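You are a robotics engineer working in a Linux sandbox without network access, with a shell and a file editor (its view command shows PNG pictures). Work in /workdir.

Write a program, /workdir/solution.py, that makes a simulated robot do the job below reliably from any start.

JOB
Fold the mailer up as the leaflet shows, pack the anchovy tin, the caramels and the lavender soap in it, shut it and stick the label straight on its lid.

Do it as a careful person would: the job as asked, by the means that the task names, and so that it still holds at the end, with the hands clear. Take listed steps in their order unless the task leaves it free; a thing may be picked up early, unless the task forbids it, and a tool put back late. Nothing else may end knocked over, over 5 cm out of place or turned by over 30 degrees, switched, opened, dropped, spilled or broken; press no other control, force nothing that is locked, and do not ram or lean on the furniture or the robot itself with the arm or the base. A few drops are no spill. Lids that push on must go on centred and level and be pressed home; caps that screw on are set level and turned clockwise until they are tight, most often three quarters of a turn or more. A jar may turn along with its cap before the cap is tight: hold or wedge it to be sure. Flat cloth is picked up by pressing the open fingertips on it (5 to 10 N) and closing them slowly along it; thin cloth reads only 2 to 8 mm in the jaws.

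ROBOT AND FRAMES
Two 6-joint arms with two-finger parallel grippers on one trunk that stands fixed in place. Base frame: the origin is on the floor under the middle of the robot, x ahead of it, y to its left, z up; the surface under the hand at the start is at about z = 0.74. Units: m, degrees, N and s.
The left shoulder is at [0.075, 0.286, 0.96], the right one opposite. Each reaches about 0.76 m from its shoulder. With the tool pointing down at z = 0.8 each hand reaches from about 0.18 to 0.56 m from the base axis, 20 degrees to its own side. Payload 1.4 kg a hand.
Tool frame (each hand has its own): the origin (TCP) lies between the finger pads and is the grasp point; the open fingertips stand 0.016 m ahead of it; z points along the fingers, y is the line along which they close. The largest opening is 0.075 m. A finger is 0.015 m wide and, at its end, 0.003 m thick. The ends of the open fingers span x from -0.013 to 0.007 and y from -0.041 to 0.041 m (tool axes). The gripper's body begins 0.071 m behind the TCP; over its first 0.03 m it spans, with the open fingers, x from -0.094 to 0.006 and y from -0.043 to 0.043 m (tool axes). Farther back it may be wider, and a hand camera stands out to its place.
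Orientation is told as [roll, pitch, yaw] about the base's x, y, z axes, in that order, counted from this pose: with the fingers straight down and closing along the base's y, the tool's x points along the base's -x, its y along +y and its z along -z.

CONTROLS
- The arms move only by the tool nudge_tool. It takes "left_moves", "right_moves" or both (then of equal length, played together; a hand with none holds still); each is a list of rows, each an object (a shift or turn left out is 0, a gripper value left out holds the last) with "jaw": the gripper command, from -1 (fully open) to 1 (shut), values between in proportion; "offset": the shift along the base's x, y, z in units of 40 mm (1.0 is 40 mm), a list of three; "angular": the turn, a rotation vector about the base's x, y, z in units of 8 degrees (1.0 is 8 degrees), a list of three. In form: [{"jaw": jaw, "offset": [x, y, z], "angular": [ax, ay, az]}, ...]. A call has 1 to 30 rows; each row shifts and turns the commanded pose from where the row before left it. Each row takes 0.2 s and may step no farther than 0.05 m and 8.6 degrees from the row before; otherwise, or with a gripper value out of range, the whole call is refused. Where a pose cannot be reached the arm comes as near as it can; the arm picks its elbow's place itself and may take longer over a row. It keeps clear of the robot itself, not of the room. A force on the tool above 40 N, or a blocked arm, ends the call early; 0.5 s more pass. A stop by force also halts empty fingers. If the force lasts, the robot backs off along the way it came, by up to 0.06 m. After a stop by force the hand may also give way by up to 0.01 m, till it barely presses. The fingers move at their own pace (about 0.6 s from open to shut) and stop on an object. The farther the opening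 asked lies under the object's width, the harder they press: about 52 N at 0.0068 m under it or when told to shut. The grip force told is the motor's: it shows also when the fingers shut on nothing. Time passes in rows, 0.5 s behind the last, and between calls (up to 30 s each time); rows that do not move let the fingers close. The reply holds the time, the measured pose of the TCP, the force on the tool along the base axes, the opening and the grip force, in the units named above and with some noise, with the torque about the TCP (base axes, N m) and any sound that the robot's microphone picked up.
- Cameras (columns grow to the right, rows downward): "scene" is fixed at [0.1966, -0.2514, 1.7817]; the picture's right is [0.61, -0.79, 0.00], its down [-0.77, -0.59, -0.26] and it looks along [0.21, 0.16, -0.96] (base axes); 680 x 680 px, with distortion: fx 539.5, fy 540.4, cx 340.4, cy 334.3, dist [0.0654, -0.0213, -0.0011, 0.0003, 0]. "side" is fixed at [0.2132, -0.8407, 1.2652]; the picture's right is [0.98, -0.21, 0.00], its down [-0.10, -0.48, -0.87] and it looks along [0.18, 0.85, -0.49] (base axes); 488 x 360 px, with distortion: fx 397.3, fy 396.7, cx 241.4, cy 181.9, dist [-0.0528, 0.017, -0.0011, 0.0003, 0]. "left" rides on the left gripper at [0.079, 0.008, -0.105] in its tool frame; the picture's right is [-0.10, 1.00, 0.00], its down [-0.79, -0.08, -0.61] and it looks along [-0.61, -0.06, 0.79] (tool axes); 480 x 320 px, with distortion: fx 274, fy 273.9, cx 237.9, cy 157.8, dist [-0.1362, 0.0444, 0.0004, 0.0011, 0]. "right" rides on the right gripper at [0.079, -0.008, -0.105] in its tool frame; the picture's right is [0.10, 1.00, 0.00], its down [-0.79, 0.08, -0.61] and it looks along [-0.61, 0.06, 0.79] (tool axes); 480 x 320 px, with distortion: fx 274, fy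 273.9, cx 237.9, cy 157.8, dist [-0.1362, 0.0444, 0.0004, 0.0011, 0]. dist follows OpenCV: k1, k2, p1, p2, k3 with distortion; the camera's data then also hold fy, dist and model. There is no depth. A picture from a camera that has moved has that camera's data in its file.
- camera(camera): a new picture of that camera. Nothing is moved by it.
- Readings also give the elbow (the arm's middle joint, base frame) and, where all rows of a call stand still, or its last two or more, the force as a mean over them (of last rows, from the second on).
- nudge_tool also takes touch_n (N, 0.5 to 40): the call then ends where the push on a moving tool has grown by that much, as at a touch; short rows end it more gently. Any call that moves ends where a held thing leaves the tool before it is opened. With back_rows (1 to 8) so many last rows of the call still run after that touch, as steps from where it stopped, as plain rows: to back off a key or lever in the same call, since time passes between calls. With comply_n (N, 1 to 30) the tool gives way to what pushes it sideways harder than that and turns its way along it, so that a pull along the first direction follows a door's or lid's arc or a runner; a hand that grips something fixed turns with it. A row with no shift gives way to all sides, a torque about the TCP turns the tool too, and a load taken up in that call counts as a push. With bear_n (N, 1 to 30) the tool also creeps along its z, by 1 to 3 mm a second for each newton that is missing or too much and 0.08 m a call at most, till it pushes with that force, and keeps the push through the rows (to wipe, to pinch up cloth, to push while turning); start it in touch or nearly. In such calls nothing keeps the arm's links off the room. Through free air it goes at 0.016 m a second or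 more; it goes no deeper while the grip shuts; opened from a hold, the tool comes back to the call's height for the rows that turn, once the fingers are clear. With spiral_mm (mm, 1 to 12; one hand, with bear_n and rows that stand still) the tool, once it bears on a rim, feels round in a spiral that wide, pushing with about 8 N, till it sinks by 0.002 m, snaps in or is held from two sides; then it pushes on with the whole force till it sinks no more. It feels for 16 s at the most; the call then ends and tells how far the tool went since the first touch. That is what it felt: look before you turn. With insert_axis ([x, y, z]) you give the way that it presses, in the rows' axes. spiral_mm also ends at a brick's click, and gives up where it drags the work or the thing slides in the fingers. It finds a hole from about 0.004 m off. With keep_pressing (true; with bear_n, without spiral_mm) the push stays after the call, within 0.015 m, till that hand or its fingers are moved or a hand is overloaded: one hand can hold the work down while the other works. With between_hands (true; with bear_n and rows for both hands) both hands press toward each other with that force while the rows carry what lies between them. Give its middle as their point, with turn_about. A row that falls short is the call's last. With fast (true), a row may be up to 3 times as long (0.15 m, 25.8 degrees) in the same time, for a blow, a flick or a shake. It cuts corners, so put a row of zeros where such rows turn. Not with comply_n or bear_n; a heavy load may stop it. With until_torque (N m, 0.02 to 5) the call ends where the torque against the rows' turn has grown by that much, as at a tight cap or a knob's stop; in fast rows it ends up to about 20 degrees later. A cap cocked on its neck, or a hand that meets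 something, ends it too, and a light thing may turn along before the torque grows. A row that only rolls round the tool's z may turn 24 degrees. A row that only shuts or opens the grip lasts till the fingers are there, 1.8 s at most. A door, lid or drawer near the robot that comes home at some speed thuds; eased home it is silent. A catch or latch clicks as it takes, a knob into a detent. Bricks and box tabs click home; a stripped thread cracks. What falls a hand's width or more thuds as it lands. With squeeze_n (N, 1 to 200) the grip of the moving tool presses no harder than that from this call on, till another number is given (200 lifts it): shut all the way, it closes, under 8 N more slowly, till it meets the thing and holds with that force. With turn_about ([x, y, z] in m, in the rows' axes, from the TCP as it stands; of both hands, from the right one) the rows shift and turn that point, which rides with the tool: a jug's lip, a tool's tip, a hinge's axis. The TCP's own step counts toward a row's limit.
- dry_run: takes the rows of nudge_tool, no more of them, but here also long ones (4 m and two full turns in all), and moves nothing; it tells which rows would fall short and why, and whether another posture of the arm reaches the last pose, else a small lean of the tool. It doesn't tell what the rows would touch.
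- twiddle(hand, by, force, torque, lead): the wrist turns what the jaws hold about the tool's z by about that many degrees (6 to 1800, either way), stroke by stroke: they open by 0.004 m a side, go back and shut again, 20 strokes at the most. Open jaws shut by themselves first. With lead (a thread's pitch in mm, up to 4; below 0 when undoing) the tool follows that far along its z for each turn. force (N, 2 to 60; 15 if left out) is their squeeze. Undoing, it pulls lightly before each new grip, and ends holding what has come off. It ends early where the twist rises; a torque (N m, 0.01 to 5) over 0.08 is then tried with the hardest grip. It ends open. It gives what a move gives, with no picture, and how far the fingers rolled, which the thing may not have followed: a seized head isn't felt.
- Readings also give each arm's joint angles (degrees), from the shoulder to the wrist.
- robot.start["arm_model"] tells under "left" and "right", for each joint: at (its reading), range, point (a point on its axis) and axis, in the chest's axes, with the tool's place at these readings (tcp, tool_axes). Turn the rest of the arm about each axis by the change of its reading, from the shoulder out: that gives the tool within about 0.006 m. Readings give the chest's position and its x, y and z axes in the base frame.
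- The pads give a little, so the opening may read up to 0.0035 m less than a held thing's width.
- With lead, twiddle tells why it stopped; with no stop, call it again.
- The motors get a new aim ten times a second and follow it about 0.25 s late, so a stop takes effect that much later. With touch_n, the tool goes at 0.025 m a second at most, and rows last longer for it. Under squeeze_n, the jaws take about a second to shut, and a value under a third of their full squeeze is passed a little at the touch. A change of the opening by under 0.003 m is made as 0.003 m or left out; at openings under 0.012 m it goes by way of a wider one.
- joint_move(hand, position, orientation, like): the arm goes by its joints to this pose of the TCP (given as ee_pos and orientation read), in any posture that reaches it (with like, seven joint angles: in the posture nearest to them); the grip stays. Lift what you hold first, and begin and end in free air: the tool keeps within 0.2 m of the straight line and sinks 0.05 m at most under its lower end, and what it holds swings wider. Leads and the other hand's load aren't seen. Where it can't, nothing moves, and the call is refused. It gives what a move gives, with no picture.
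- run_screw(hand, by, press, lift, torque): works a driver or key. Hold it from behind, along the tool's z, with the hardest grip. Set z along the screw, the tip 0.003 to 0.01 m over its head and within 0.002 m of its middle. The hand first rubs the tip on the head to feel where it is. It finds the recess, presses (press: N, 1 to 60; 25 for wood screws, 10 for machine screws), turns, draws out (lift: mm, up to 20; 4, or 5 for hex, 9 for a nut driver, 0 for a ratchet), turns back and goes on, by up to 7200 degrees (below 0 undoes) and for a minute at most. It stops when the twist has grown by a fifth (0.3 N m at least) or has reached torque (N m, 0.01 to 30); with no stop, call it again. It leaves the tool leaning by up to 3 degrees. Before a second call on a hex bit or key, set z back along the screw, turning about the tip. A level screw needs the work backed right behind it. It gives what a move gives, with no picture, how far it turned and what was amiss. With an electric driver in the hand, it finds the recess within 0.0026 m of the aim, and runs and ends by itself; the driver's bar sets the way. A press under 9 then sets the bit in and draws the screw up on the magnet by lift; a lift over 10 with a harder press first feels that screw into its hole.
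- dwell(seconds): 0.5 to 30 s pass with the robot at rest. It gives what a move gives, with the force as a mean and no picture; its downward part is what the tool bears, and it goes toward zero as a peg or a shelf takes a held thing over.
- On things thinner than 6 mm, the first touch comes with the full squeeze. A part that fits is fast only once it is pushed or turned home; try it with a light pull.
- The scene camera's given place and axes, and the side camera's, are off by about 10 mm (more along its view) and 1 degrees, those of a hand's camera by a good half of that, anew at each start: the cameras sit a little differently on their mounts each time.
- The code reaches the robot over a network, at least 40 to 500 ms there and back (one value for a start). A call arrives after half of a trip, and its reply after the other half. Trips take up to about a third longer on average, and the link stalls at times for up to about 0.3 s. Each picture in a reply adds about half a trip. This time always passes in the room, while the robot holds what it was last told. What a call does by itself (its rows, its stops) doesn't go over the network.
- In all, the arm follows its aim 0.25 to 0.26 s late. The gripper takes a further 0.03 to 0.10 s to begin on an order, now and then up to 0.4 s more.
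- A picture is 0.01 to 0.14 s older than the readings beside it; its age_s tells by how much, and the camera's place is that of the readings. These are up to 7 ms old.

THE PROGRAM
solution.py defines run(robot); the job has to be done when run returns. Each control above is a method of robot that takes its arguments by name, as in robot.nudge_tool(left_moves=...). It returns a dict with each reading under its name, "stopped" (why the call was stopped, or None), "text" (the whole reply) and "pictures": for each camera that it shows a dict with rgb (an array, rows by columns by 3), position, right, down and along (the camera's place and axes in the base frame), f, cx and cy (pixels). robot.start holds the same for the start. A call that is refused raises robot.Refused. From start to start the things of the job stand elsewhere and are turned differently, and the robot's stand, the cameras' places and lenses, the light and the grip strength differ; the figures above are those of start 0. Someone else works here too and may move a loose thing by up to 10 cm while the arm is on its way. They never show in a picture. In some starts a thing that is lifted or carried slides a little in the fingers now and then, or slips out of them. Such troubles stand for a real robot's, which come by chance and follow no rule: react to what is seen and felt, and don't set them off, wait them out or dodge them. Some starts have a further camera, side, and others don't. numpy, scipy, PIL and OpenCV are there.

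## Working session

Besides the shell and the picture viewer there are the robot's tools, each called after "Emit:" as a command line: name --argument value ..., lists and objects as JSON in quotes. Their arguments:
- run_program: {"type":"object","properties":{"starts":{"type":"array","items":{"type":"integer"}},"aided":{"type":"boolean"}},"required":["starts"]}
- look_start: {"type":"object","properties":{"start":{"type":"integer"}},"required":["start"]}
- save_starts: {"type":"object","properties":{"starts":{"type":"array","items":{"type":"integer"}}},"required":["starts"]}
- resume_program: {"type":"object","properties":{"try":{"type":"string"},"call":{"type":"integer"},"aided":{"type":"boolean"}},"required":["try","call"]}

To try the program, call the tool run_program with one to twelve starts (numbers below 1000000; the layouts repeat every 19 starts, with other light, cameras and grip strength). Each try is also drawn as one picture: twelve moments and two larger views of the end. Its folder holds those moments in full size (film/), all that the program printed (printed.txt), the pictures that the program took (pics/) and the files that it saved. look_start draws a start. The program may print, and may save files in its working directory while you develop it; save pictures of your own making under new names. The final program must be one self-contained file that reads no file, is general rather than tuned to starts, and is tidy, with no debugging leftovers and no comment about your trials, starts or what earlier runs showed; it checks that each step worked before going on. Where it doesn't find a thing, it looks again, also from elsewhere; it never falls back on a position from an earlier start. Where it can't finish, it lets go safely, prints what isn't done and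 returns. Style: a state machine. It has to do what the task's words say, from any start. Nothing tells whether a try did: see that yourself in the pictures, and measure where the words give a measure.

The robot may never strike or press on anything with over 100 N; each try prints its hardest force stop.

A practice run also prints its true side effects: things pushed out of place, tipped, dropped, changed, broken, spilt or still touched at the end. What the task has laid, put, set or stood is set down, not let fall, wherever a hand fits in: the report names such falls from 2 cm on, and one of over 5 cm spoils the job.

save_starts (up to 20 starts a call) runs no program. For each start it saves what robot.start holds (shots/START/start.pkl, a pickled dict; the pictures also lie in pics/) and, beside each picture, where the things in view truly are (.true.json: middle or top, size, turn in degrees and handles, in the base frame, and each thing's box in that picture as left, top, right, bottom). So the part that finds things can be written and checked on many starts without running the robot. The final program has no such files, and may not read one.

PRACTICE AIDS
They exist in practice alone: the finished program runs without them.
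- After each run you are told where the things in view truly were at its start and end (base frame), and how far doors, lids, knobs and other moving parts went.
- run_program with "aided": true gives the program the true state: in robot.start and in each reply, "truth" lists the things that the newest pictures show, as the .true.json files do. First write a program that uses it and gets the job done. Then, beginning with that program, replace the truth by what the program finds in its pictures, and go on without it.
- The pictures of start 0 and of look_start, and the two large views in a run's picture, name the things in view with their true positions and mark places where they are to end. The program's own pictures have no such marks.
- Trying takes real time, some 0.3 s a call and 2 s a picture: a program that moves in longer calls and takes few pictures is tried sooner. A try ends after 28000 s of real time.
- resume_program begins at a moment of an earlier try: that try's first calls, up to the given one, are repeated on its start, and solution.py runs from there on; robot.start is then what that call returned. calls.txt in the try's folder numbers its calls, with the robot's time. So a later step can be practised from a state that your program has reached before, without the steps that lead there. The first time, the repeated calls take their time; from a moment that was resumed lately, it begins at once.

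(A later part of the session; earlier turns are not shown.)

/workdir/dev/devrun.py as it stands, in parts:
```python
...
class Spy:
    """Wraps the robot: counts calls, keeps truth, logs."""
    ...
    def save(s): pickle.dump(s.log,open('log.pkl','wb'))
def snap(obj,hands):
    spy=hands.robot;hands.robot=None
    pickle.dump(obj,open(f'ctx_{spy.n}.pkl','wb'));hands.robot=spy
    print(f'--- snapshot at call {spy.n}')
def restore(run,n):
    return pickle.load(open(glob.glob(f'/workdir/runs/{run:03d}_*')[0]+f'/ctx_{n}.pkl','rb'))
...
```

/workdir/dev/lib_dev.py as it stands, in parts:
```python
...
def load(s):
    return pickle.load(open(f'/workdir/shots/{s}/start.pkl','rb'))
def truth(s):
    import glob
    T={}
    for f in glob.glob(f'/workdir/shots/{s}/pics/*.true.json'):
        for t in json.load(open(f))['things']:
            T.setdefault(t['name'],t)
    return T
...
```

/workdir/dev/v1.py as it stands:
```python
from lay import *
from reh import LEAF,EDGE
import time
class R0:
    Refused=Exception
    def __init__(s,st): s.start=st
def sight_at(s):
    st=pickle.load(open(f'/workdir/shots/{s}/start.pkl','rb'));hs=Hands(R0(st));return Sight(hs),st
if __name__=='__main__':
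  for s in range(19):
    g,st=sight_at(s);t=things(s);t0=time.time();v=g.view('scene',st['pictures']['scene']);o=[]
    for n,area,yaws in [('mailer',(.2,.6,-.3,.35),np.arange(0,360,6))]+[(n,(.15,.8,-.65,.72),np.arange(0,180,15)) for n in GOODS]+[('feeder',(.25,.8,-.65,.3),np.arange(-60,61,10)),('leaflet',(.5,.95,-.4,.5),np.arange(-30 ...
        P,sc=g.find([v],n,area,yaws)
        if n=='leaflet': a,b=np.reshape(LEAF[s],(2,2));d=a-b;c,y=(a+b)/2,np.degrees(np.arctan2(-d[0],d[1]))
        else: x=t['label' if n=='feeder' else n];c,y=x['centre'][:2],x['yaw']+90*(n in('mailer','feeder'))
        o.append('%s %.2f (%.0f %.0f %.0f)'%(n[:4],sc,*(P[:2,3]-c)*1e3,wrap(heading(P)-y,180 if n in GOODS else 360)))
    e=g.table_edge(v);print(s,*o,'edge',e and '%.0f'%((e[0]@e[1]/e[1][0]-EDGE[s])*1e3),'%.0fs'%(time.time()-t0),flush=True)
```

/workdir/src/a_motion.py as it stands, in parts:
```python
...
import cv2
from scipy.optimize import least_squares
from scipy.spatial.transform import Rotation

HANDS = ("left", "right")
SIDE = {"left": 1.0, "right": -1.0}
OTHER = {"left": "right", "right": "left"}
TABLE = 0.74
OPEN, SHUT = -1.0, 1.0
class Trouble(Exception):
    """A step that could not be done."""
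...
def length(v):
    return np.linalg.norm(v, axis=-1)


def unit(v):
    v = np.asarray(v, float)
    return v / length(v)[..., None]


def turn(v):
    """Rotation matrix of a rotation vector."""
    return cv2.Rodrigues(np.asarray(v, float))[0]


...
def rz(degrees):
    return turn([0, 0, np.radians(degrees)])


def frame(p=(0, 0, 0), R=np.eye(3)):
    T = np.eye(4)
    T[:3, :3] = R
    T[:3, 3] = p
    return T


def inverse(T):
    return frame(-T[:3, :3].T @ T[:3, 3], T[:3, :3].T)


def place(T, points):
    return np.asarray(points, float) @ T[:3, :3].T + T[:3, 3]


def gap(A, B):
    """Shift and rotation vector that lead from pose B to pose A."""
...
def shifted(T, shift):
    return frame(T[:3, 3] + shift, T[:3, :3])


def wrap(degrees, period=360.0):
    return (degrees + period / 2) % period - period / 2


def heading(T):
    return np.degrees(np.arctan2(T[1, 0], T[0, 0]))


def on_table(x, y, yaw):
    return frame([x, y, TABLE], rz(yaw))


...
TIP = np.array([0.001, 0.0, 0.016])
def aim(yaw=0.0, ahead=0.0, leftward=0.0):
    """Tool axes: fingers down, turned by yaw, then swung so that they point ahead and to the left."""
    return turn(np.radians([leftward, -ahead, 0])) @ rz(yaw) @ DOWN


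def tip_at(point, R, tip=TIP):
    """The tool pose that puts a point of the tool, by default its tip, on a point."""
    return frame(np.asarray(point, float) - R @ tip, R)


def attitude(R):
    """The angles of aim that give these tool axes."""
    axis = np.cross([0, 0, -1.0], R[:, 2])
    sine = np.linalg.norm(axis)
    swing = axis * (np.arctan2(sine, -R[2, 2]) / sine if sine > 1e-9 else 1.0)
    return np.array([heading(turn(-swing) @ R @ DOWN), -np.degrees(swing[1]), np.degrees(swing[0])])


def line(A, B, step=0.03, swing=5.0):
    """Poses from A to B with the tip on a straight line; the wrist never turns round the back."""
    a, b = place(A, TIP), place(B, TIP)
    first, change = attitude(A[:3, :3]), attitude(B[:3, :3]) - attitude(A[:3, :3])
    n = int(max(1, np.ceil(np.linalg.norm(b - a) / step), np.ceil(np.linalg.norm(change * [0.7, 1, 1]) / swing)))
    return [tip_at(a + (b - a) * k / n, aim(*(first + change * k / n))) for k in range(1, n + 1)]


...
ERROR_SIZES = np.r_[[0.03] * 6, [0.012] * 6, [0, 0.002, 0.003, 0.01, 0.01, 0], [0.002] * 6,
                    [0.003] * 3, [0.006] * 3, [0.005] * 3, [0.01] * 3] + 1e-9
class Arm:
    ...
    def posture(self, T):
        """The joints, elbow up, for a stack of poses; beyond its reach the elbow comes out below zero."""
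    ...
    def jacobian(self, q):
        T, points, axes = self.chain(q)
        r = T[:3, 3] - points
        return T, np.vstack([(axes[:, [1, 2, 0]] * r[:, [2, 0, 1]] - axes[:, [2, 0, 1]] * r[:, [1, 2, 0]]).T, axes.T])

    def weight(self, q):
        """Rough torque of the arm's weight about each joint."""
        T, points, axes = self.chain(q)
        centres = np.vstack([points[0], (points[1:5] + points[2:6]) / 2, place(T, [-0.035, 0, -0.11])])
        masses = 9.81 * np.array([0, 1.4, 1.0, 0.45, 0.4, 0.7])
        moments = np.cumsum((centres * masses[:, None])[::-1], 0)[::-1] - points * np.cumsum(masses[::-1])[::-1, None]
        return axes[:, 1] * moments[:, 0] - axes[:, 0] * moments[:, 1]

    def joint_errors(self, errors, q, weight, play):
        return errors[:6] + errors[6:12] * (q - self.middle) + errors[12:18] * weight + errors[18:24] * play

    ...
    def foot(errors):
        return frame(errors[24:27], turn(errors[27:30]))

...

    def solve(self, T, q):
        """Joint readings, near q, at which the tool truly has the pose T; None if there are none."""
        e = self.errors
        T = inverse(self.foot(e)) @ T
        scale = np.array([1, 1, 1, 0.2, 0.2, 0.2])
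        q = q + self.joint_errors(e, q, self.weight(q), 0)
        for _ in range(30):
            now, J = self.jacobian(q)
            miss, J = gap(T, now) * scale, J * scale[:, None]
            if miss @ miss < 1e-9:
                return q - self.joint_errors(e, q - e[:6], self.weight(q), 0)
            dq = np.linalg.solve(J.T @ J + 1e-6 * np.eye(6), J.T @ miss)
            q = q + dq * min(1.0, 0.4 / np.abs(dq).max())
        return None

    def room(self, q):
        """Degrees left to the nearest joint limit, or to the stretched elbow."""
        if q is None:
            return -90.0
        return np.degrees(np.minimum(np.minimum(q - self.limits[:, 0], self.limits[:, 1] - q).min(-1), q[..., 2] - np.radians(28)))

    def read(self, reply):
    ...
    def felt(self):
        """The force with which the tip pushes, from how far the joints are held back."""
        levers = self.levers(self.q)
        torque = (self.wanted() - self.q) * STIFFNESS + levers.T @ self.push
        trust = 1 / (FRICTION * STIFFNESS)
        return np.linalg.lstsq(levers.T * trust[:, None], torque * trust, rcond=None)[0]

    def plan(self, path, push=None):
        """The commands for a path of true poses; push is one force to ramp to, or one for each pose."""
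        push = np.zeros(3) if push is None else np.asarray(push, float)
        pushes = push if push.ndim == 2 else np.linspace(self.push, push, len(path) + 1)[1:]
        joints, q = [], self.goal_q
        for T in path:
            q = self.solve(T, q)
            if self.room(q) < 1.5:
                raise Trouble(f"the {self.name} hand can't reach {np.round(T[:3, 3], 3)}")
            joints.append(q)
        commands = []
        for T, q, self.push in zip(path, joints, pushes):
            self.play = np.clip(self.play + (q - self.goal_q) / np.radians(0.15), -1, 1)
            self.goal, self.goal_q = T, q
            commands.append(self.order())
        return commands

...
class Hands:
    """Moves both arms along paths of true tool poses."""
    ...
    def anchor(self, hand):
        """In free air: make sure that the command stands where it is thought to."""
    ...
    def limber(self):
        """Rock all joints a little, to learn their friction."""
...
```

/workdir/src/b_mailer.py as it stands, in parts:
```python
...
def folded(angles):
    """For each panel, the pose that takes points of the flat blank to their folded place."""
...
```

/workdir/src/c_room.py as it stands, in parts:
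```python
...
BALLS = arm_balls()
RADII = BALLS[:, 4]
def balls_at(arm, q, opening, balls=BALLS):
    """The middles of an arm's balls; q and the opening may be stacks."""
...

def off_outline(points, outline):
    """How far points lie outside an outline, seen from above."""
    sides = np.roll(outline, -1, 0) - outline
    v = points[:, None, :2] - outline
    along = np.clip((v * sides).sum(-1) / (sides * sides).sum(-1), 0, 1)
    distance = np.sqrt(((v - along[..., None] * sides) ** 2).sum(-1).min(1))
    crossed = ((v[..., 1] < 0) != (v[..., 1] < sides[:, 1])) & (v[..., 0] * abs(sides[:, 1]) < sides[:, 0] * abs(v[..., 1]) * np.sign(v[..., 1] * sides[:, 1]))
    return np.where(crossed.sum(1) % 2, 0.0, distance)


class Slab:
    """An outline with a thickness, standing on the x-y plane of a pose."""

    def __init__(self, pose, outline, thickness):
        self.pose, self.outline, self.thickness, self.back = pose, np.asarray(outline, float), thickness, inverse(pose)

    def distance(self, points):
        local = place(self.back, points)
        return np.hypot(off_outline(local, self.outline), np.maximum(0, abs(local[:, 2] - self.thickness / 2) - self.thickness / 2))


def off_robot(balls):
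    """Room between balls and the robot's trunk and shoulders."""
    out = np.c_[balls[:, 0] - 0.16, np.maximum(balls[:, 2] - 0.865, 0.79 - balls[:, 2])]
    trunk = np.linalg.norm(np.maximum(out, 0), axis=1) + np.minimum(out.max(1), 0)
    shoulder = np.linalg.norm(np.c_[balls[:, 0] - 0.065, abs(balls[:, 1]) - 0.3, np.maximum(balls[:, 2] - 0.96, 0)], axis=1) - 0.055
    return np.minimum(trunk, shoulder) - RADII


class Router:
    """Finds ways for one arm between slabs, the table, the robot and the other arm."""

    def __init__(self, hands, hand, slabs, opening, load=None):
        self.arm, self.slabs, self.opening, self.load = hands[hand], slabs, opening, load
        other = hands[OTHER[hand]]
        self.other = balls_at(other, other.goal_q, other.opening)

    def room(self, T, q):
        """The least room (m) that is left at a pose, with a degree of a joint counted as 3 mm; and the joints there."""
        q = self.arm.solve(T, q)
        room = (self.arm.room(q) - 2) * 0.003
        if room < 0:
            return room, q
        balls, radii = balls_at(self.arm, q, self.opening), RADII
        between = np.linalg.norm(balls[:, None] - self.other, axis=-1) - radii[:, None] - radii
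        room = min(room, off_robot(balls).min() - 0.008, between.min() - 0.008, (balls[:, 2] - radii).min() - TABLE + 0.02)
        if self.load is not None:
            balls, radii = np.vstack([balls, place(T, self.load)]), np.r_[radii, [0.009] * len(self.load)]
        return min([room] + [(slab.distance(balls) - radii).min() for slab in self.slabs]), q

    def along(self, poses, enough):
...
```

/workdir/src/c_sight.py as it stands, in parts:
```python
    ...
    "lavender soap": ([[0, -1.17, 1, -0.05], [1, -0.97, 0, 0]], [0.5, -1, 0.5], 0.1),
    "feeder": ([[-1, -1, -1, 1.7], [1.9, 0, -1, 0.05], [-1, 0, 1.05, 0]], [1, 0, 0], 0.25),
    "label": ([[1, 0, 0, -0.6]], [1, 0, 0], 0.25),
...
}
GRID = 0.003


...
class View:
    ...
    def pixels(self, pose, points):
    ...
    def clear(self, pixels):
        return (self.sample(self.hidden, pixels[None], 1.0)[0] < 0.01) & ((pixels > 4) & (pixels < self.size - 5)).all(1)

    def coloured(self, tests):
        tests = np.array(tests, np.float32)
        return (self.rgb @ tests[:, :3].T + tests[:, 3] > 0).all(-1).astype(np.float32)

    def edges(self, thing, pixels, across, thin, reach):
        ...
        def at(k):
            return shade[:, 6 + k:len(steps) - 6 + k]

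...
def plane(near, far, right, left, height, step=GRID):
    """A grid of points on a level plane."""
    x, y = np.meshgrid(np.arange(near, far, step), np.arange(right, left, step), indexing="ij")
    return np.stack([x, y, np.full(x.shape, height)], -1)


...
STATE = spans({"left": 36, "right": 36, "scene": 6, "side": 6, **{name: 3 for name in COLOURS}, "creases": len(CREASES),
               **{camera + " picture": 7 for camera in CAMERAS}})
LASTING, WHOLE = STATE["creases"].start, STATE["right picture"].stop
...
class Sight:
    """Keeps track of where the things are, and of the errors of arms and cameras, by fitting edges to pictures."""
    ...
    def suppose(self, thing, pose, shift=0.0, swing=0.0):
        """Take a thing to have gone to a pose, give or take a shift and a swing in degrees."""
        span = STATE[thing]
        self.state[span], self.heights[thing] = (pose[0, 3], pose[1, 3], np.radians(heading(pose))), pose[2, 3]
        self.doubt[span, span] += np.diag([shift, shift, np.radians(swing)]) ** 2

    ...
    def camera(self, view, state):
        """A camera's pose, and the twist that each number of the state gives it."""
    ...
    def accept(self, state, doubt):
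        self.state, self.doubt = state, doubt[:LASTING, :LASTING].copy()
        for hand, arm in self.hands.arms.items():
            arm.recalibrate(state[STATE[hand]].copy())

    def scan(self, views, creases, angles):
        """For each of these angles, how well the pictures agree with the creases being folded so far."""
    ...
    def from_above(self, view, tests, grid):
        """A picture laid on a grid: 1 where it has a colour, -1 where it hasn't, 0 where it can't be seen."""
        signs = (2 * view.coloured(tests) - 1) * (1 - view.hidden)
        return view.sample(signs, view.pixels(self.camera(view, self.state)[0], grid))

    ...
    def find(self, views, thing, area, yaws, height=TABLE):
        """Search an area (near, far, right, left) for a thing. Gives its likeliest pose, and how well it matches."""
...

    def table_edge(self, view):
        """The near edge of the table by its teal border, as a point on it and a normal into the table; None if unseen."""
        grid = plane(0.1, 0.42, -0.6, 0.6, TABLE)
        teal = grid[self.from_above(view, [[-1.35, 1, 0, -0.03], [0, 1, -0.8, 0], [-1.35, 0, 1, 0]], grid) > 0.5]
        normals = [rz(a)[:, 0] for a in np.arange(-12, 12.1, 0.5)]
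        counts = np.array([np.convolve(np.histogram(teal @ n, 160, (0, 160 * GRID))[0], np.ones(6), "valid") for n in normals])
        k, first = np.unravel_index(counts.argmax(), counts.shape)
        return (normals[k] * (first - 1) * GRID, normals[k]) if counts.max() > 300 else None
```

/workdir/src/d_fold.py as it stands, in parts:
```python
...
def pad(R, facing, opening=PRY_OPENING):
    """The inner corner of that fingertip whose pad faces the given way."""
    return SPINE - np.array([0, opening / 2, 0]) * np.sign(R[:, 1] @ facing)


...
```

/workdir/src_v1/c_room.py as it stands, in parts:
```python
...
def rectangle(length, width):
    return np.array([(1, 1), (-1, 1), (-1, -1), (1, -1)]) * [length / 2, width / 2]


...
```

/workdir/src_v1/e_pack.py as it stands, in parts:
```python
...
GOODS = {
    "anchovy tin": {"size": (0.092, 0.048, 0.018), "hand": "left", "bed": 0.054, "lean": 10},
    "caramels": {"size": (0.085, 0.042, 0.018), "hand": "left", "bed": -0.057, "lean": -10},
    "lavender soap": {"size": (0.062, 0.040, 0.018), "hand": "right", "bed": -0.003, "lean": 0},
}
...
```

View /workdir/pics/m.png

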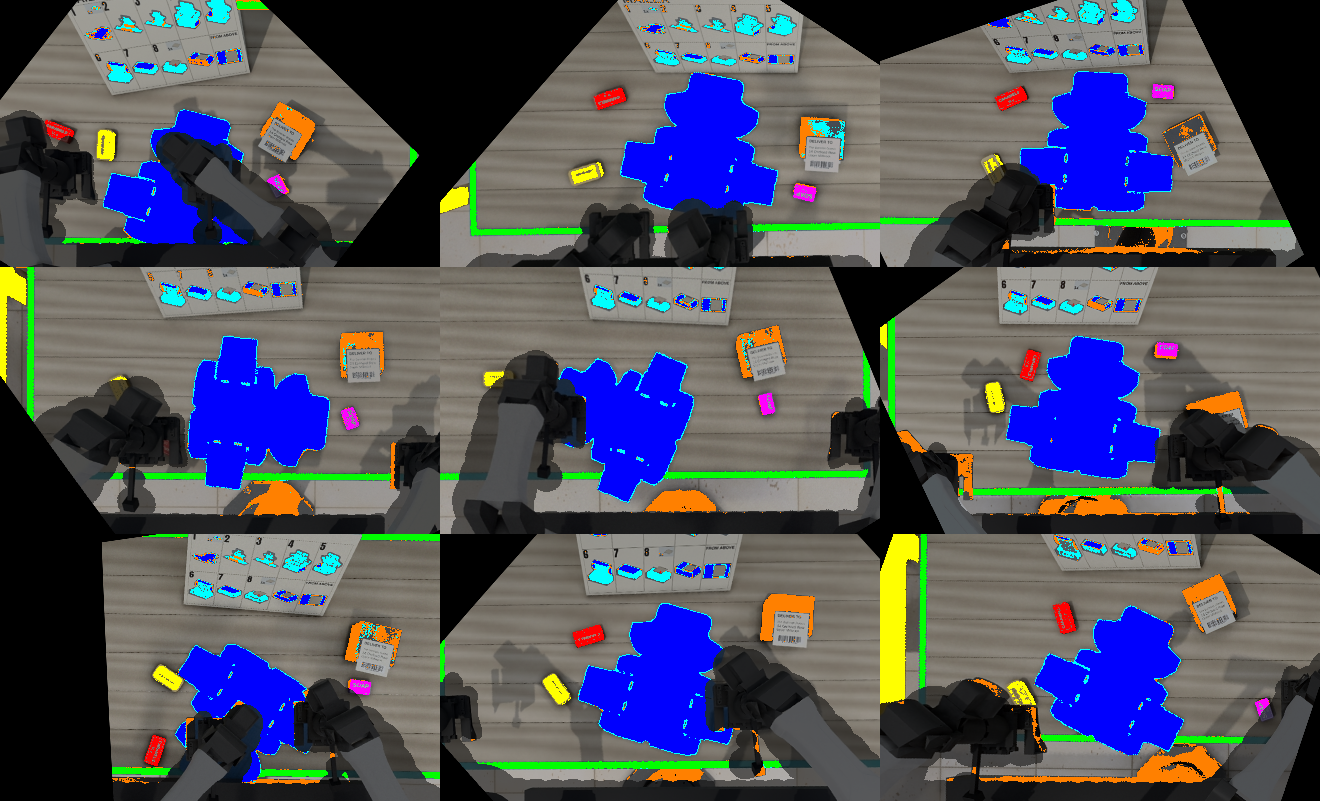

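```bash
cd /workdir; python - <<'E'
p='src/c_sight.py';s=open(p).read()
s=s.replace('"feeder": ([[-1, -1, -1, 1.7], [1.9, 0, -1, 0.05], [-1, 0, 1.05, 0]]','"feeder": ([[-1, -1, -1, 2.1], [1.9, 0, -1, 0.05], [-1, 0, 0.98, 0]]')
s=s.replace('''        """A picture laid on a grid: 1 where it has a colour, -1 where it hasn't, 0 where it can't be seen."""
        signs = (2 * view.coloured(tests) - 1) * (1 - view.hidden)''','''        """A picture laid on a grid: above zero where it has a colour, below where it hasn't, zero where it can't be seen."""
        signs = (2 * view.coloured(tests) - 0.6) * (1 - view.hidden)''')
a=s.index('    def table_edge');s=s[:a]+'''    def table_edges(self, view):
        """The near and side edges of the table that show by their teal border, each as a normal into the table and its offset."""
        edges = []
        for facing, area in ((0, (0.1, 0.42, -0.6, 0.6)), (90, (0.15, 0.85, -0.9, -0.35)), (-90, (0.15, 0.85, 0.4, 0.95))):
            grid = plane(*area, TABLE)
            teal = grid[self.from_above(view, TEAL, grid) > 0.7]
            normals = [rz(facing + a)[:, 0] for a in np.arange(-12, 12.1, 0.5)]
            counts = np.array([np.convolve(np.histogram(teal @ n, 600, (-300 * GRID, 300 * GRID))[0], np.ones(6), "valid") for n in normals])
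            k, first = np.unravel_index(counts.argmax(), counts.shape)
            if counts.max() > 220:
                edges.append((normals[k], (first - 301) * GRID))
        return edges

    def find_fingertips(self, hand, views):
        """The open fingers are what stays dark in all of a hand's pictures; their tips tell how its camera is mounted."""
        view, span, zoom = views[0], slice(STATE[hand].stop - 6, STATE[hand].stop), 4
        bright = cv2.GaussianBlur(np.max([v.rgb.max(-1) for v in views], 0), (0, 0), 0.7)
        for tip in np.array([[0.0065, -0.039, 0.016], [0.0065, 0.039, 0.016]]):
            def pixel(errors):
                return view.pixels(view.mount @ frame(errors[:3], turn(errors[3:])), tip)

            expected = pixel(self.state[span])
            left, top = np.int32(expected - 36)
            window = cv2.resize(bright[top:top + 100, left:left + 72], None, fx=zoom, fy=zoom)
            dark = window < (np.percentile(window[-20 * zoom:], 15) + np.median(window[:30 * zoom])) / 2
            _, blobs, sizes, _ = cv2.connectedComponentsWithStats(dark.astype(np.uint8))
            down, right = np.nonzero(blobs == 1 + sizes[1:, 4].argmax())
            seen = np.array([right[down < down.min() + 3 * zoom].mean() + 0.5, down.min()]) / zoom - 0.5 + [left, top]
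            rows = np.zeros((2, LASTING))
            rows[:, span] = np.transpose([pixel(self.state[span] + step) - expected for step in 1e-5 * np.eye(6)]) / 1e-5
            gain = self.doubt @ rows.T @ np.linalg.inv(rows @ self.doubt @ rows.T + 0.7 ** 2 * np.eye(2))
            if down.min() > zoom:
                self.accept(self.state + np.pad(gain @ (seen - expected), (0, WHOLE - LASTING)), self.doubt - gain @ rows @ self.doubt)
'''
s=s.replace('''GRID = 0.003
''','''TEAL = [[-1.35, 1, 0, -0.03], [0, 1, -0.8, 0], [-1.35, 0, 1, 0]]
GRID = 0.003
''')
open(p,'w').write(s)

p='src/a_motion.py';s=open(p).read()
a=s.index('    def solve(self');b=s.index('    def room(self, q)')
s=s[:a]+'''    def solve(self, T):
        """Joint readings at which the tool truly has the pose T."""
        T = inverse(self.foot(self.errors)) @ T
        q = self.posture(T)
        if self.room(q) > -10:
            now, J = self.jacobian(q)
            q = q + np.linalg.solve(J.T @ J + 1e-6 * np.eye(6), J.T @ gap(T, now))
        return q - self.joint_errors(self.errors, q - self.errors[:6], self.weight(q), 0)

'''+s[b:]
s=s.replace('''        if q is None:
            return -90.0
''','')
s=s.replace('''        joints, q = [], self.goal_q
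        for T in path:
            q = self.solve(T, q)
            if self.room(q) < 1.5:
                raise Trouble(f"the {self.name} hand can't reach {np.round(T[:3, 3], 3)}")
            joints.append(q)
        commands = []
''','''        joints, commands = [self.solve(T) for T in path], []
        if self.room(np.array(joints)).min() < 1.5:
            raise Trouble(f"the {self.name} hand can't reach {np.round(path[-1][:3, 3], 3)}")
''')
s=s.replace('''    return np.asarray(points, float) @ T[:3, :3].T + T[:3, 3]
''','''    """Points as moved by a pose, or by each of a stack of poses."""
    shift = T[..., :3, 3] if T.ndim == 2 or np.ndim(points) == 1 else T[..., None, :3, 3]
    return np.asarray(points, float) @ np.swapaxes(T[..., :3, :3], -1, -2) + shift
''')
s=s.replace("from scipy.optimize import least_squares\n","from scipy.linalg import block_diag\n" if 0 else "")
open(p,'w').write(s)

p='src/c_room.py';s=open(p).read()
a=s.index('def off_outline')
s=s[:a]+'''class Slab:
    """A convex outline with a thickness, standing on the x-y plane of a pose."""

    def __init__(self, pose, outline, thickness):
        outline = cv2.convexHull(np.float32(outline))[:, 0].astype(float)
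        sides = unit(np.roll(outline, -1, 0) - outline)
        normals = np.c_[sides[:, 1], -sides[:, 0]]
        normals = np.vstack([normals, unit(normals + np.roll(normals, 1, 0))])
        planes = np.c_[normals, 0 * normals[:, 0], -(normals * np.vstack([outline, outline])).sum(1)]
        self.planes = np.vstack([[0, 0, 1, -thickness / 2], planes]) @ inverse(pose)
        self.half = thickness / 2

    def distance(self, points):
        """How far points lie outside the slab; below zero inside it."""
        off = self.planes[:, :3] @ points.reshape(-1, 3).T + self.planes[:, 3:]
        beside, above = off[1:].max(0), abs(off[0]) - self.half
        outside = np.hypot(np.maximum(beside, 0), np.maximum(above, 0))
        return (outside + np.minimum(np.maximum(beside, above), 0)).reshape(points.shape[:-1])


def off_robot(points):
    """How far points lie from the robot's trunk and shoulders."""
    x, y, z = np.moveaxis(points, -1, 0)
    ahead, above = x - 0.16, abs(z - 0.8275) - 0.0375
    trunk = np.hypot(np.maximum(ahead, 0), np.maximum(above, 0)) + np.minimum(np.maximum(ahead, above), 0)
    return np.minimum(trunk, np.sqrt((x - 0.065) ** 2 + (abs(y) - 0.3) ** 2 + np.maximum(z - 0.96, 0) ** 2) - 0.055)


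def between(balls, radii, others, other_radii):
    """The least room between two sets of balls, or stacks of sets."""
    squares = (balls ** 2).sum(-1)[..., None] + (others ** 2).sum(-1)[..., None, :] - 2 * balls @ np.swapaxes(others, -1, -2)
    return (np.sqrt(np.maximum(squares, 0)) - radii[:, None] - other_radii).min((-1, -2))


class Router:
    """Finds ways for one arm between slabs, the table, the robot and the other arm."""

    def __init__(self, hands, hand, slabs, opening, load=None):
        self.arm, self.slabs, self.opening, self.load = hands[hand], slabs, opening, load
        other = hands[OTHER[hand]]
        self.other = balls_at(other, other.posture(other.goal), other.opening)

    def room(self, poses):
        """The least room (m) that is left at each pose; a degree of a joint counts as 3 mm."""
        poses = np.asarray(poses)
        q = self.arm.posture(poses)
        balls, radii = balls_at(self.arm, q, self.opening), RADII
        rooms = [(self.arm.room(q - self.arm.errors[:6]) - 2.5) * 0.003, (off_robot(balls) - radii).min(-1) - 0.008,
                 between(balls, radii, self.other, radii) - 0.008,
                 (balls[..., 2] - radii + np.where(BALLS[:, 5] == 0, -0.004, 0.03)).min(-1) - TABLE]
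        if self.load is not None:
            balls, radii = np.concatenate([balls, place(poses, self.load)], -2), np.r_[radii, [0.009] * len(self.load)]
        return np.min(rooms + [(slab.distance(balls) - radii).min(-1) for slab in self.slabs], 0)

    def route(self, goal, margin=0.02):
        """Poses that lead to the goal."""
        start, s = self.arm.goal, SIDE[self.arm.name]
        first, last = self.room([start, goal])
        if last < -0.01:
            raise Trouble(f"the {self.arm.name} hand has no room at {np.round(goal[:3, 3], 3)}")
        ends = np.array([np.r_[place(T, TIP), attitude(T[:3, :3])] for T in (start, goal)])
        home = np.array([0.3, s * 0.28, TABLE + 0.14, 0, 12, 0])
        ways = [[], [np.r_[home[:3], ends[1, 3:]]], [np.r_[home[:3], ends[0, 3:]]], [home], list(ends + [0, 0, 0.05, 0, 0, 0])]
        chance = np.random.default_rng(0)
        for k in range(200):
            count = 1 if k < 70 else 2
            middles = [ends[0] + (ends[1] - ends[0]) * (j + chance.uniform(0.1, 0.9)) / count for j in range(count)]
            ways.append([m + [-0.02, s * 0.04, 0.04, 0, 5, 0] + chance.normal(0, [0.05, 0.08, 0.04, 30, 12, 12]) for m in middles])
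        best, most = None, -0.025
        for way in ways:
            poses = [tip_at(v[:3], aim(*v[3:])) for v in way] + [goal]
            path = np.array([T for A, B in zip([start] + poses, poses) for T in line(A, B, 0.022, 8.0)])
            due = np.minimum(margin, np.minimum(*[room - 0.003 + 0.15 * length(place(path, TIP) - end[:3])
                                                  for room, end in zip((first, last), ends)]))
            spare = (self.room(path) - due).min()
            if spare > most and self.arm.room(self.arm.posture(path) - self.arm.errors[:6]).min() > 2.5:
                best, most = poses, spare
            if most >= -0.001:
                break
        if best is None:
            raise Trouble(f"the {self.arm.name} hand finds no way to {np.round(goal[:3, 3], 3)}")
        return best
'''
open(p,'w').write(s)
E
cat > src/d_base.py <<'E'


# ---------------------------------------------------------------- looking and getting about

AHEAD, LEFT = np.array([1.0, 0.0, 0.0]), np.array([0.0, 1.0, 0.0])
SPINE = np.array([0.007, 0.0, 0.016])  # the end of the fingers' straight edge
AREAS = {"mailer": (0.18, 0.62, -0.3, 0.38), "feeder": (0.25, 0.8, -0.65, 0.2), "leaflet": (0.5, 0.95, -0.4, 0.5),
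         **{name: (0.15, 0.8, -0.62, 0.68) for name in GOODS}}
YAWS = {"mailer": np.arange(0, 360, 6), "feeder": np.arange(-70, 71, 10), "leaflet": np.arange(-32, 33, 4),
        **{name: np.arange(0, 180, 15) for name in GOODS}}


class Moved(Trouble):
    """A thing is no longer where the hand set out for."""


def jaws_at(opening):
    return 1 - 2 * opening / 0.075


def sided(hand, yaw, ahead, leftward):
    """Tool axes as given for work on the left side, mirrored for the right."""
    return aim(SIDE[hand] * yaw, ahead, SIDE[hand] * leftward)


def agreement(marks, thing):
    """How many marks of a thing the pictures should show, and the share of them that they do."""
    agreed = [ok for _, owner, _, ok in marks if owner == thing]
    return len(agreed), sum(agreed) / max(len(agreed), 1)


class Worker:
    """Looks at the things and moves the hands among them. Poses called local are in the mailer's frame."""

    def __init__(self, hands):
        self.hands, self.sight = hands, Sight(hands)
        self.angles = dict.fromkeys(CREASES, 0.0)
        self.loads, self.edges, self.views = {}, [], []

    @property
    def box(self):
        return self.sight.pose("mailer")

    def expect(self, condition, otherwise):
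        if not condition:
            raise Trouble(otherwise)

    def trace(self, text, hand=None, tip=TIP):
        pass

    # ------------------------------------------------------------ looking

    def take_views(self, cameras=None):
        """New pictures; a hand that presses on something is bent, and takes none."""
        self.views = [self.sight.view(c) for c in cameras or self.sight.cameras if c not in HANDS or length(self.hands[c].push) < 5]

    def tell_creases(self):
        self.sight.state[STATE["creases"]] = np.radians([self.angles[c] for c in CREASES])

    def fit(self, things, slack):
        """Fit to the newest pictures; slack holds the creases that are in more doubt than usual."""
        self.tell_creases()
        return self.sight.fit(self.views, things, [slack.get(c, 2.0 if self.angles[c] else 0.7) for c in CREASES])

    def search(self, thing, reach=0.14):
        """Search the newest pictures for a thing: round its last place, or all over if it has none."""
        area, yaws, height = AREAS.get(thing), YAWS.get(thing), self.sight.heights.get(thing, TABLE)
        if thing in self.sight.heights:
            x, y = self.sight.pose(thing)[:2, 3]
            area = (x - reach, x + reach, y - reach, y + reach)
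            yaws = heading(self.sight.pose(thing)) + np.arange(-60, 61, 6) if thing == "mailer" else yaws
        self.tell_creases()
        pose, match = self.sight.find(self.views, thing, area, yaws, height)
        self.trace(f"search {thing} {match:.2f}")
        return pose if match > (0.2 if thing == "leaflet" else 0.45) else None

    def locate(self, thing, stirred=0.0, slack={}):
        """Measure a thing in the newest pictures, where it may have shifted by so much. Tells whether it was seen."""
        sight, tries = self.sight, []
        for searching in (False, True):
            kept = sight.state.copy(), sight.doubt.copy(), dict(sight.heights)
            pose = self.search(thing) if searching else sight.pose(thing) if thing in sight.heights else None
            if pose is not None:
                shift = 0.012 if searching else stirred
                sight.suppose(thing, pose, shift, shift * (300 if thing == "mailer" else 700))
                state, doubt, marks = self.fit([thing], slack)
                count, share = agreement(marks, thing)
                self.trace(f"locate {thing} {count} {share:.2f}")
                if count >= 8:
                    tries.append((share - 0.1 * searching, pose, state, doubt))
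            sight.state, sight.doubt, sight.heights = kept
            if tries and tries[-1][0] > 0.72:
                break
        share, pose, state, doubt = max(tries, key=lambda t: t[0], default=(0,) * 4)
        if share < 0.45:
            return False
        sight.heights[thing] = pose[2, 3]
        sight.accept(state, doubt)
        if thing == "mailer":
            for crease, angle in zip(CREASES, np.degrees(state[STATE["creases"]])):
                if self.angles[crease] or crease in slack:
                    self.angles[crease] = angle
        return True

    def look(self, stirred=0.003, slack={}, cameras=None):
        """Look at the mailer. Tells whether it was seen."""
        self.take_views(cameras)
        return self.locate("mailer", stirred, slack)

    def measure(self, creases, low, high):
        """Find in the newest pictures how far some creases, which bend alike, are folded."""
        self.tell_creases()
        angles = np.arange(low, high + 1.0, 4.0 / len(creases))
        scores = self.sight.scan(self.views, creases, angles) - 0.04 * abs(angles - self.angles[creases[0]])
        self.trace(f"scan {creases[0]} {angles[scores.argmax()]:.0f} {scores.max():.0f}")
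        if scores.max() > 3:
            self.angles.update(dict.fromkeys(creases, angles[scores.argmax()] + 1e-3))

    # ------------------------------------------------------------ getting about

    def solid(self, thing):
        """A slab that covers a thing other than the mailer."""
        pose = self.sight.pose(thing)
        if thing == "feeder":
            return Slab(pose, np.vstack([FEEDER, LABEL]), FEEDER_TOP + 0.002)
        if thing == "leaflet":
            return Slab(pose @ LEAFLET @ frame(-0.05 * UP), rectangle(0.3, 0.425) + [0.148, 0], 0.05)
        return Slab(pose, rectangle(*GOODS[thing]["size"][:2]), GOODS[thing]["size"][2])

    def solids(self, *but):
        return [self.solid(thing) for thing in self.sight.heights if thing not in ("mailer", "label") + but]

    def panels(self):
        """The local pose of each panel."""
        poses = folded(self.angles)
        return {name: inverse(poses[self.sight.root]) @ poses[name] for name in PANELS}

    def router(self, hand, jaw=None, but=()):
        opening = self.hands[hand].opening if jaw is None else 0.075 * (1 - jaw) / 2
        raised = [Slab(self.box @ T, PANELS[name][3], CARD) for name, T in self.panels().items() if abs(T[2, 2] - 1) + abs(T[2, 3]) > 0.003]
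        return Router(self.hands, hand, raised + self.solids(*but), opening, self.loads.get(hand))

    def rise(self, hand, height):
        goal = self.hands[hand].goal
        if place(goal, TIP)[2] < TABLE + height - 0.002:
            self.hands.go(hand, shifted(goal, UP * (TABLE + height - place(goal, TIP)[2])))

    def travel(self, hand, pose, height, jaw=None):
        """To a pose, by way of a height over the table."""
        self.rise(hand, min(height, 0.1))
        self.hands.anchor(hand)
        above = shifted(pose, UP * max(0.0, TABLE + height - place(pose, TIP)[2]))
        stop = self.hands.go(hand, *self.router(hand, jaw).route(above), pose, jaw=jaw, rest=1, free=True)
        self.expect(not stop, f"the {hand} hand met something on its way")

    def approach(self, hand, local, height, jaw=None):
        """Travel to a local pose, and make sure there that the mailer has stayed."""
        aimed = self.box @ local
        self.travel(hand, aimed, height, jaw)
        self.look(cameras=[c for c in self.sight.cameras if c != "side"])
        miss = length((self.box @ local - aimed)[:3, 3])
        if miss > 0.012:
            raise Moved("the mailer has moved")
        if length(gap(self.box @ local, self.hands[hand].goal)[:3]) > 0.0015:
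            self.go(hand, local, step=0.004, rest=1, free=True)

    def park(self, hand):
        """Wait beside the mailer, with the camera on it."""
        x, y = self.box[:2, 3]
        pose = tip_at([max(x - 0.07, 0.29), y + SIDE[hand] * 0.25, TABLE + 0.16], sided(hand, -25, 8, -14))
        if length(gap(pose, self.hands[hand].goal)) > 0.04:
            self.travel(hand, pose, 0.12)

    def go(self, hand, *poses, push=None, **options):
        """Straight lines through local poses, with a local push."""
        return self.hands.go(hand, *[self.box @ T for T in poses], push=None if push is None else self.box[:3, :3] @ push, **options)

    def follow(self, paths, jaws=None, pushes={}, **options):
        """Paths of local poses, with local pushes."""
        return self.hands.follow({h: [self.box @ T for T in path] for h, path in paths.items()}, jaws,
                                 pushes={h: np.asarray(p) @ self.box[:3, :3].T for h, p in pushes.items()}, **options)

    def press(self, hand, push, rows=3):
        return self.hands.press(hand, self.box[:3, :3] @ push, rows)

    # ------------------------------------------------------------ the survey

    def stand_aside(self, hand, x=0.28, y=0.5):
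        pose = tip_at([x, SIDE[hand] * y, TABLE + 0.23], sided(hand, 0, 0, 0))
        self.hands.anchor(hand)
        self.hands.go(hand, *Router(self.hands, hand, self.solids(), 0.075).route(pose), jaw=OPEN, rest=1, free=True)

    def calibrate(self, hand):
        """Look at the blank from many sides, which tells the errors of the arm and of its camera."""
        views, mount = [], self.sight.view(hand).mount
        for swing in ((0, 0, 0), (-40, 22, 5), (-95, 8, -12), (-55, -6, -38), (0, 25, -20), (35, 8, -48), (85, 0, -35), (50, -10, -15)):
            R, router = sided(hand, *swing), self.router(hand, OPEN)
            ray = R @ unit([-0.42, 0, 1])
            target = place(self.box, [0.05, 0, 0])
            poses = [tip_at(target + shift - far * ray, R, mount[:3, 3]) for far in (0.3, 0.35)
                     for shift in np.array([(x, SIDE[hand] * y, 0) for y in (0, 0.06, 0.12) for x in (0, -0.05, 0.05, -0.1)])]
            poses = [T for T, room in zip(poses, router.room(poses)) if room > 0.025 and place(T, TIP)[2] > TABLE + 0.115]
            if poses:
                self.hands.go(hand, *router.route(poses[0]), rest=1, free=True)
                self.look(cameras=[hand], stirred=0.0001)
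                views += self.views
        self.expect(len(views) > 3, f"the {hand} hand can't look at the blank")
        self.sight.find_fingertips(hand, views)

    def seek(self, things):
        """Find things, from one place after another till all are found."""
        for x, y in ((0.28, 0.5), (0.25, 0.36), (0.36, 0.58), (0.38, 0.24)):
            for hand in sorted(HANDS, key=lambda h: -SIDE[h] * self.hands[h].tip[1]):
                self.stand_aside(hand, x, y)
            self.take_views()
            self.edges = max(self.edges, self.sight.table_edges(self.views[0]), key=len)
            if "leaflet" in things and self.search("leaflet") is not None:
                self.sight.suppose("leaflet", self.search("leaflet"))
            things = [t for t in things if not (t in self.sight.heights if t == "leaflet" else self.locate(t, 0.004))]
            if not things:
                return
        self.expect(things == ["leaflet"], f"not found: {', '.join(things)}")

    def survey(self):
        self.hands.limber()
        self.seek(["mailer"])
        for hand in HANDS:
            self.calibrate(hand)
            self.stand_aside(hand)
        self.seek(["mailer", "feeder", "leaflet", *GOODS])
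E
mkdir -p old; mv src/d_fold.py src/e_pack.py src/f_lid.py old/
cat > dev/rig2.py <<'E'
"""Harness for the vision-driven program: tracing against truth, snapshots, look logs."""
from devrun import *
from sol import *
import time,copy,traceback
NAMES={'mailer front wall':'front','mailer back wall':'back','mailer lid':'lid','mailer tuck flap':'tuck'}
for h in HANDS:
    NAMES.update({f'mailer {h} front ear':f'{h} front ear',f'mailer {h} back ear':f'{h} back ear',f'mailer {h} lid wing':f'{h} wing',f'mailer {h} outer wall':f'{h} outer',f'mailer {h} wall top':f'{h} top',f'mailer {h} inner wall':f'{h} inner'})
AB={n:(''.join(w[0] for w in n.split()).upper()) for n in CREASES}
def true_pose(spy,n):
    t=spy.truth.get('label' if n=='feeder' else n)
    return t and on_table(*t['centre'][:2],t['yaw']+90*(n in('mailer','feeder','label')))
def _trace(self,text,hand=None,tip=TIP):
    spy=getattr(self.hands,'robot',None)
    if spy is None: return
    s=''
    if hand:
        a=self.hands[hand];I=inverse(self.box)
        s=f" {hand[0]} {place(I@a.pose,tip)*1e3} miss {(place(I@a.goal,tip)-place(I@a.pose,tip))*1e3} felt {I[:3,:3]@a.felt()}"
    print(f"  [{spy.n}] {text}{s}")
Worker.trace=_trace
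_view=Sight.view
def view(self,camera,picture=None):
    v=_view(self,camera,picture);spy=self.hands.robot;v.n=getattr(spy,'n',0)
    if hasattr(spy,'fresh'): v.fresh=set(spy.fresh)
    return v
Sight.view=view
_locate=Worker.locate
def locate(self,thing,stirred=0.0,slack={}):
    spy=self.hands.robot
    if spy is None: return _locate(self,thing,stirred,slack)
    rec=(thing,stirred,slack,self.sight.state.copy(),self.sight.doubt.astype(np.float32),dict(self.sight.heights),self.sight.root,dict(self.angles),[v.n for v in self.views])
    for v in self.views:
        if v.n not in spy.views:
            w=copy.copy(v);w.rgb=cv2.imencode('.png',np.clip(v.rgb*150,0,255).astype(np.uint8))[1];w.hidden=cv2.imencode('.png',v.hidden.astype(np.uint8))[1];w.shades={};spy.views[v.n]=w
    t0=time.time();ok=_locate(self,thing,stirred,slack);fresh=set().union(*[v.fresh for v in self.views]);spy.looks.append((spy.n,rec,copy.deepcopy(spy.truth),fresh))
    s=f"  [{spy.n}] SEE {thing} {'' if ok else 'UNSEEN'}"
    if thing in self.sight.heights:
        P=self.sight.pose(thing);T=true_pose(spy,thing);s+=' %.0f %.0f y%.1f'%(*P[:2,3]*1e3,heading(P))
        if T is not None: s+=' err %.0f %.0f %.1f'%(*(P-T)[:2,3]*1e3,wrap(heading(P)-heading(T),180 if thing in GOODS else 360))
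    if thing=='mailer':
        tr={NAMES[n]:t['now'] for n,t in spy.truth.items() if n in NAMES and n in fresh};last=spy.__dict__.setdefault('lastA',{})
        for c,a in self.angles.items():
            if abs(a-last.get(c,0))>2 or (c in tr and abs(a-tr[c])>4): s+=f" {AB[c]}={a:.0f}"+(f"({tr[c]:.0f})" if c in tr else '');last[c]=a
    print(s,'%.1fs'%(time.time()-t0));return ok
Worker.locate=locate
def top():
    return getattr(S,'Job',Worker)
def begin(robot,run=None,n=0):
    spy=Spy(robot,n);spy.views={};spy.looks=[]
    if run is None: w=top()(Hands(spy))
    else:
        w,tr=restore(run,n);w.__class__=top();w.hands.robot=spy;spy.truth={**tr,**spy.truth};w.views=[]
        for k,v in top()(w.hands).__dict__.items(): w.__dict__.setdefault(k,v)
    return w,spy
def keep(w):
    v=w.views;w.views=[];snap((w,w.hands.robot.truth),w.hands);w.views=v
def finish(spy):
    for L in spy.log: L['r']={k:v for k,v in L['r'].items() if k!='pictures'}
    spy.save();pickle.dump((spy.start,spy.views,spy.looks),open('looks.pkl','wb'))
E
cat > solution.py <<'E'
import sys; sys.path.insert(0,'/workdir/dev')
from rig2 import *
def run(robot):
    w,spy=begin(robot)
    try:
        w.survey();print('edges',w.edges,'leaflet',w.sight.pose('leaflet')[:2,3]*1e3,heading(w.sight.pose('leaflet')));keep(w)
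        for h in HANDS: print(h,*(w.hands[h].errors/ERROR_SIZES).reshape(6,6))
    except Exception: traceback.print_exc(file=sys.stdout)
    finally: finish(spy)
E
cd dev; python -c "
from rig2 import *
import pickle
r=pickle.load(open('cal5.pkl','rb'))
for h in HANDS: print(h,*(r[h]/ERROR_SIZES).reshape(6,6))"
```

```text
left [-0.1 -0.3  0.5  0.1  0.8  0.2] [-1.1 -1.  -0.9 -0.  -0.9  0.2] [-0.   0.3  0.1  1.6  0.3 -0. ] [-1.6 -0.7 -0.2 -0.7 -0.5 -0.8] [ 2.7  0.5 -0.8  0.7 -0.9 -1.5] [ 0.  -0.4  0.8 -0.5  0.2 -0.3]
right [-0.2  0.2  0.1 -1.2 -0.6 -1.2] [-0.7  0.1 -1.  -1.1 -0.7  0.1] [-0.  -0.3 -0.4  1.2  0.7 -0. ] [-1.8 -0.1 -0.1 -0.3 -0.9 -0.4] [-0.3  0.  -0.9 -0.4 -1.6 -0.2] [-0.5 -2.  -0.8 -1.7  0.  -0.9]
```

Emit:
run_program --starts '[5]' --aided true

```text
start 5: the program ran to its end; ended at 18 s after 12 calls; force stops 0; side effects: none; picture: runs/068_start5/film.png
truly, at the start (base frame, m): mailer middle [0.387, -0.059, 0.741], turned -102.0 degrees; anchovy tin middle [0.393, 0.273, 0.749], turned -74.0 degrees; mailer inside top [0.391, -0.06, 0.743], turned -102.0 degrees; caramels middle [0.613, 0.199, 0.749], turned 107.0 degrees; lavender soap middle [0.326, -0.37, 0.749], turned 77.0 degrees; label middle [0.448, -0.416, 0.815], turned -95.0 degrees; mailer left front ear middle [0.326, 0.078, 0.741], turned to -0.0 degrees (shut 90.0, open 0.0); mailer front wall middle [0.299, -0.04, 0.741], turned to 0.0 degrees (shut 90.0, open 0.0); mailer left outer wall middle [0.415, 0.068, 0.741], turned to -0.0 degrees (shut 90.0, open 0.0); mailer right front ear middle [0.274, -0.159, 0.741], turned to -0.0 degrees (shut 90.0, open 0.0); mailer left wall top middle [0.422, 0.102, 0.741], turned to 0.0 degrees (shut 90.0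, open 0.0); mailer right outer wall middle [0.359, -0.186, 0.741], turned to -0.0 degrees (shut 90.0, open 0.0); mailer right wall top middle [0.352, -0.22, 0.741], turned to 0.0 degrees (shut 90.0, open 0.0); mailer left inner wall middle [0.429, 0.135, 0.741], turned to 0.0 degrees (shut 90.0, open 0.0); mailer right inner wall middle [0.345, -0.254, 0.741], turned to 0.0 degrees (shut 90.0, open 0.0); mailer right back ear middle [0.448, -0.197, 0.741], turned to 0.0 degrees (shut 90.0, open 0.0)
truly, at the end (base frame, m): mailer middle [0.387, -0.059, 0.741], turned -102.0 degrees; anchovy tin middle [0.393, 0.273, 0.749], turned -74.0 degrees; mailer inside top [0.391, -0.06, 0.743], turned -102.0 degrees; caramels middle [0.613, 0.199, 0.749], turned 107.0 degrees; lavender soap middle [0.326, -0.37, 0.749], turned 77.0 degrees; label middle [0.448, -0.416, 0.815], turned -95.0 degrees; label feeder middle [0.484, -0.419, 0.777], turned -95.0 degrees; mailer right inner wall middle [0.345, -0.254, 0.741], turned to 0.0 degrees (shut 90.0, open 0.0); mailer right wall top middle [0.352, -0.22, 0.741], turned to 0.0 degrees (shut 90.0, open 0.0); mailer right outer wall middle [0.359, -0.186, 0.741], turned to -0.0 degrees (shut 90.0, open 0.0); mailer right front ear middle [0.274, -0.159, 0.741], turned to -0.0 degrees (shut 90.0, open 0.0); mailer right back ear middle [0.448, -0.197, 0.741], turned to 0.0 degrees (shut 90.0, open 0.0)
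truly, parts that move: mailer left front ear turns from 90 (shut) to 0 (open) degrees: -0 at the start, -0 to -0 on the way, -0 at the end; mailer front wall turns from 90 (shut) to 0 (open) degrees: 0 at the start, 0 to 0 on the way, 0 at the end; mailer left outer wall turns from 90 (shut) to 0 (open) degrees: -0 at the start, -0 to -0 on the way, -0 at the end; mailer right front ear turns from 90 (shut) to 0 (open) degrees: -0 at the start, -0 to -0 on the way, -0 at the end; mailer left wall top turns from 90 (shut) to 0 (open) degrees: 0 at the start, 0 to 0 on the way, 0 at the end; mailer right outer wall turns from 90 (shut) to 0 (open) degrees: -0 at the start, -0 to -0 on the way, -0 at the end; mailer right wall top turns from 90 (shut) to 0 (open) degrees: 0 at the start, 0 to 0 on the way, 0 at the end; mailer left inner wall turns from 90 (shut) to 0 (open) degrees: 0 at the start, 0 to 0 on the way, 0 at the end
  [12] search mailer 1.26
Traceback (most recent call last):
  File "solution.py", line 6, in run
    w.survey();print('edges',w.edges,'leaflet',w.sight.pose('leaflet')[:2,3]*1e3,heading(w.sight.pose('leaflet')));keep(w)
    ~~~~~~~~^^
  File "/workdir/src/d_base.py", line 226, in survey
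    self.seek(["mailer"])
    ~~~~~~~~~^^^^^^^^^^^^
  File "/workdir/src/d_base.py", line 219, in seek
    things = [t for t in things if not (t in self.sight.heights if t == "leaflet" else self.locate(t, 0.004))]
                                                                                       ~~~~~~~~~~~^^^^^^^^^^
  File "/workdir/dev/rig2.py", line 35, in locate
    t0=time.time();ok=_locate(self,thing,stirred,slack);fresh=set().union(*[v.fresh for v in self.views]);spy.looks.append((spy.n,rec,copy.deepcopy(spy.truth),fresh))
                      ~~~~~~~^^^^^^^^^^^^^^^^^^^^^^^^^^
  File "/workdir/src/d_base.py", line 86, in locate
    state, doubt, marks = self.fit([thing], slack)
                          ~~~~~~~~^^^^^^^^^^^^^^^^
  File "/workdir/src/d_base.py", line 63, in fit
    return self.sight.fit(self.views, things, [slack.get(c, 2.0 if self.angles[c] else 0.7) for c in CREASES])
           ~~~~~~~~~~~~~~^^^^^^^^^^^^^^^^^^^^^^^^^^^^^^^^^^^^^^^^^^^^^^^^^^^^^^^^^^^^^^^^^^^^^^^^^^^^^^^^^^^^^
  File "/workdir/src/c_sight.py", line 301, in fit
    misses = np.concatenate([self.misses(m, state, r) for m, r in zip(marks, reach)])
                             ~~~~~~~~~~~^^^^^^^^^^^^^
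  File "/workdir/src/c_sight.py", line 274, in misses
    misses[own] = marks["view"].edges(thing, pixels[own], marks["across"][own], marks["thin"][own], reach[own])
                  ~~~~~~~~~~~~~~~~~~~^^^^^^^^^^^^^^^^^^^^^^^^^^^^^^^^^^^^^^^^^^^^^^^^^^^^^^^^^^^^^^^^^^^^^^^^^^
  File "/workdir/src/c_sight.py", line 131, in edges
    distance = np.where(real[:, 1:-1] & (peak >= before) & (peak > after), abs(steps), np.inf)
ValueError: operands could not be broadcast together with shapes (184,169) (183,) ()
```

```bash
cd /workdir; sed -i 's/return shade\[:, 6 + k:len(steps) - 6 + k\]/return shade[:, 6 + k:shade.shape[1] - 6 + k]/' src/c_sight.py; cd dev; cat > v3.py <<'E'
from v1 import *
def worker_at(s):
    st=pickle.load(open(f'/workdir/shots/{s}/start.pkl','rb'));w=Worker(Hands(R0(st)));w.views=[w.sight.view(c,st['pictures'][c]) for c in w.sight.cameras];return w
if __name__=='__main__':
  log=[];Worker.trace=lambda s,t,*a:log.append(t.split()[0][0]+' '+' '.join(t.split()[-2 if t[0]=='l' else -1:]))
  for s in range(19):
    w=worker_at(s);t=things(s);t0=time.time();o=[]
    for n in ['mailer','feeder',*GOODS]:
        log.clear();ok=w.locate(n);x=t['label' if n=='feeder' else n];c,y=x['centre'][:2],x['yaw']+90*(n in('mailer','feeder'))
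        if ok: P=w.sight.pose(n);o.append('%s (%.0f %.0f %.0f)'%(n[:4],*(P[:2,3]-c)*1e3,wrap(heading(P)-y,180 if n in GOODS else 360)))
        else: o.append(n[:4]+' --')
        o[-1]+=' '+','.join(log)+' |'
    print(s,*o,'%.0fs'%(time.time()-t0),flush=True)
E
python v3.py
```

```text
Traceback (most recent call last):
  File "/workdir/dev/v3.py", line 1, in <module>
    from v1 import *
  File "/workdir/dev/v1.py", line 1, in <module>
    from lay import *
  File "/workdir/dev/lay.py", line 1, in <module>
    from aid import *
  File "/workdir/dev/aid.py", line 19, in <module>
    Folder.trace=_trace
    ^^^^^^
NameError: name 'Folder' is not defined. Did you mean: 'folded'?
```

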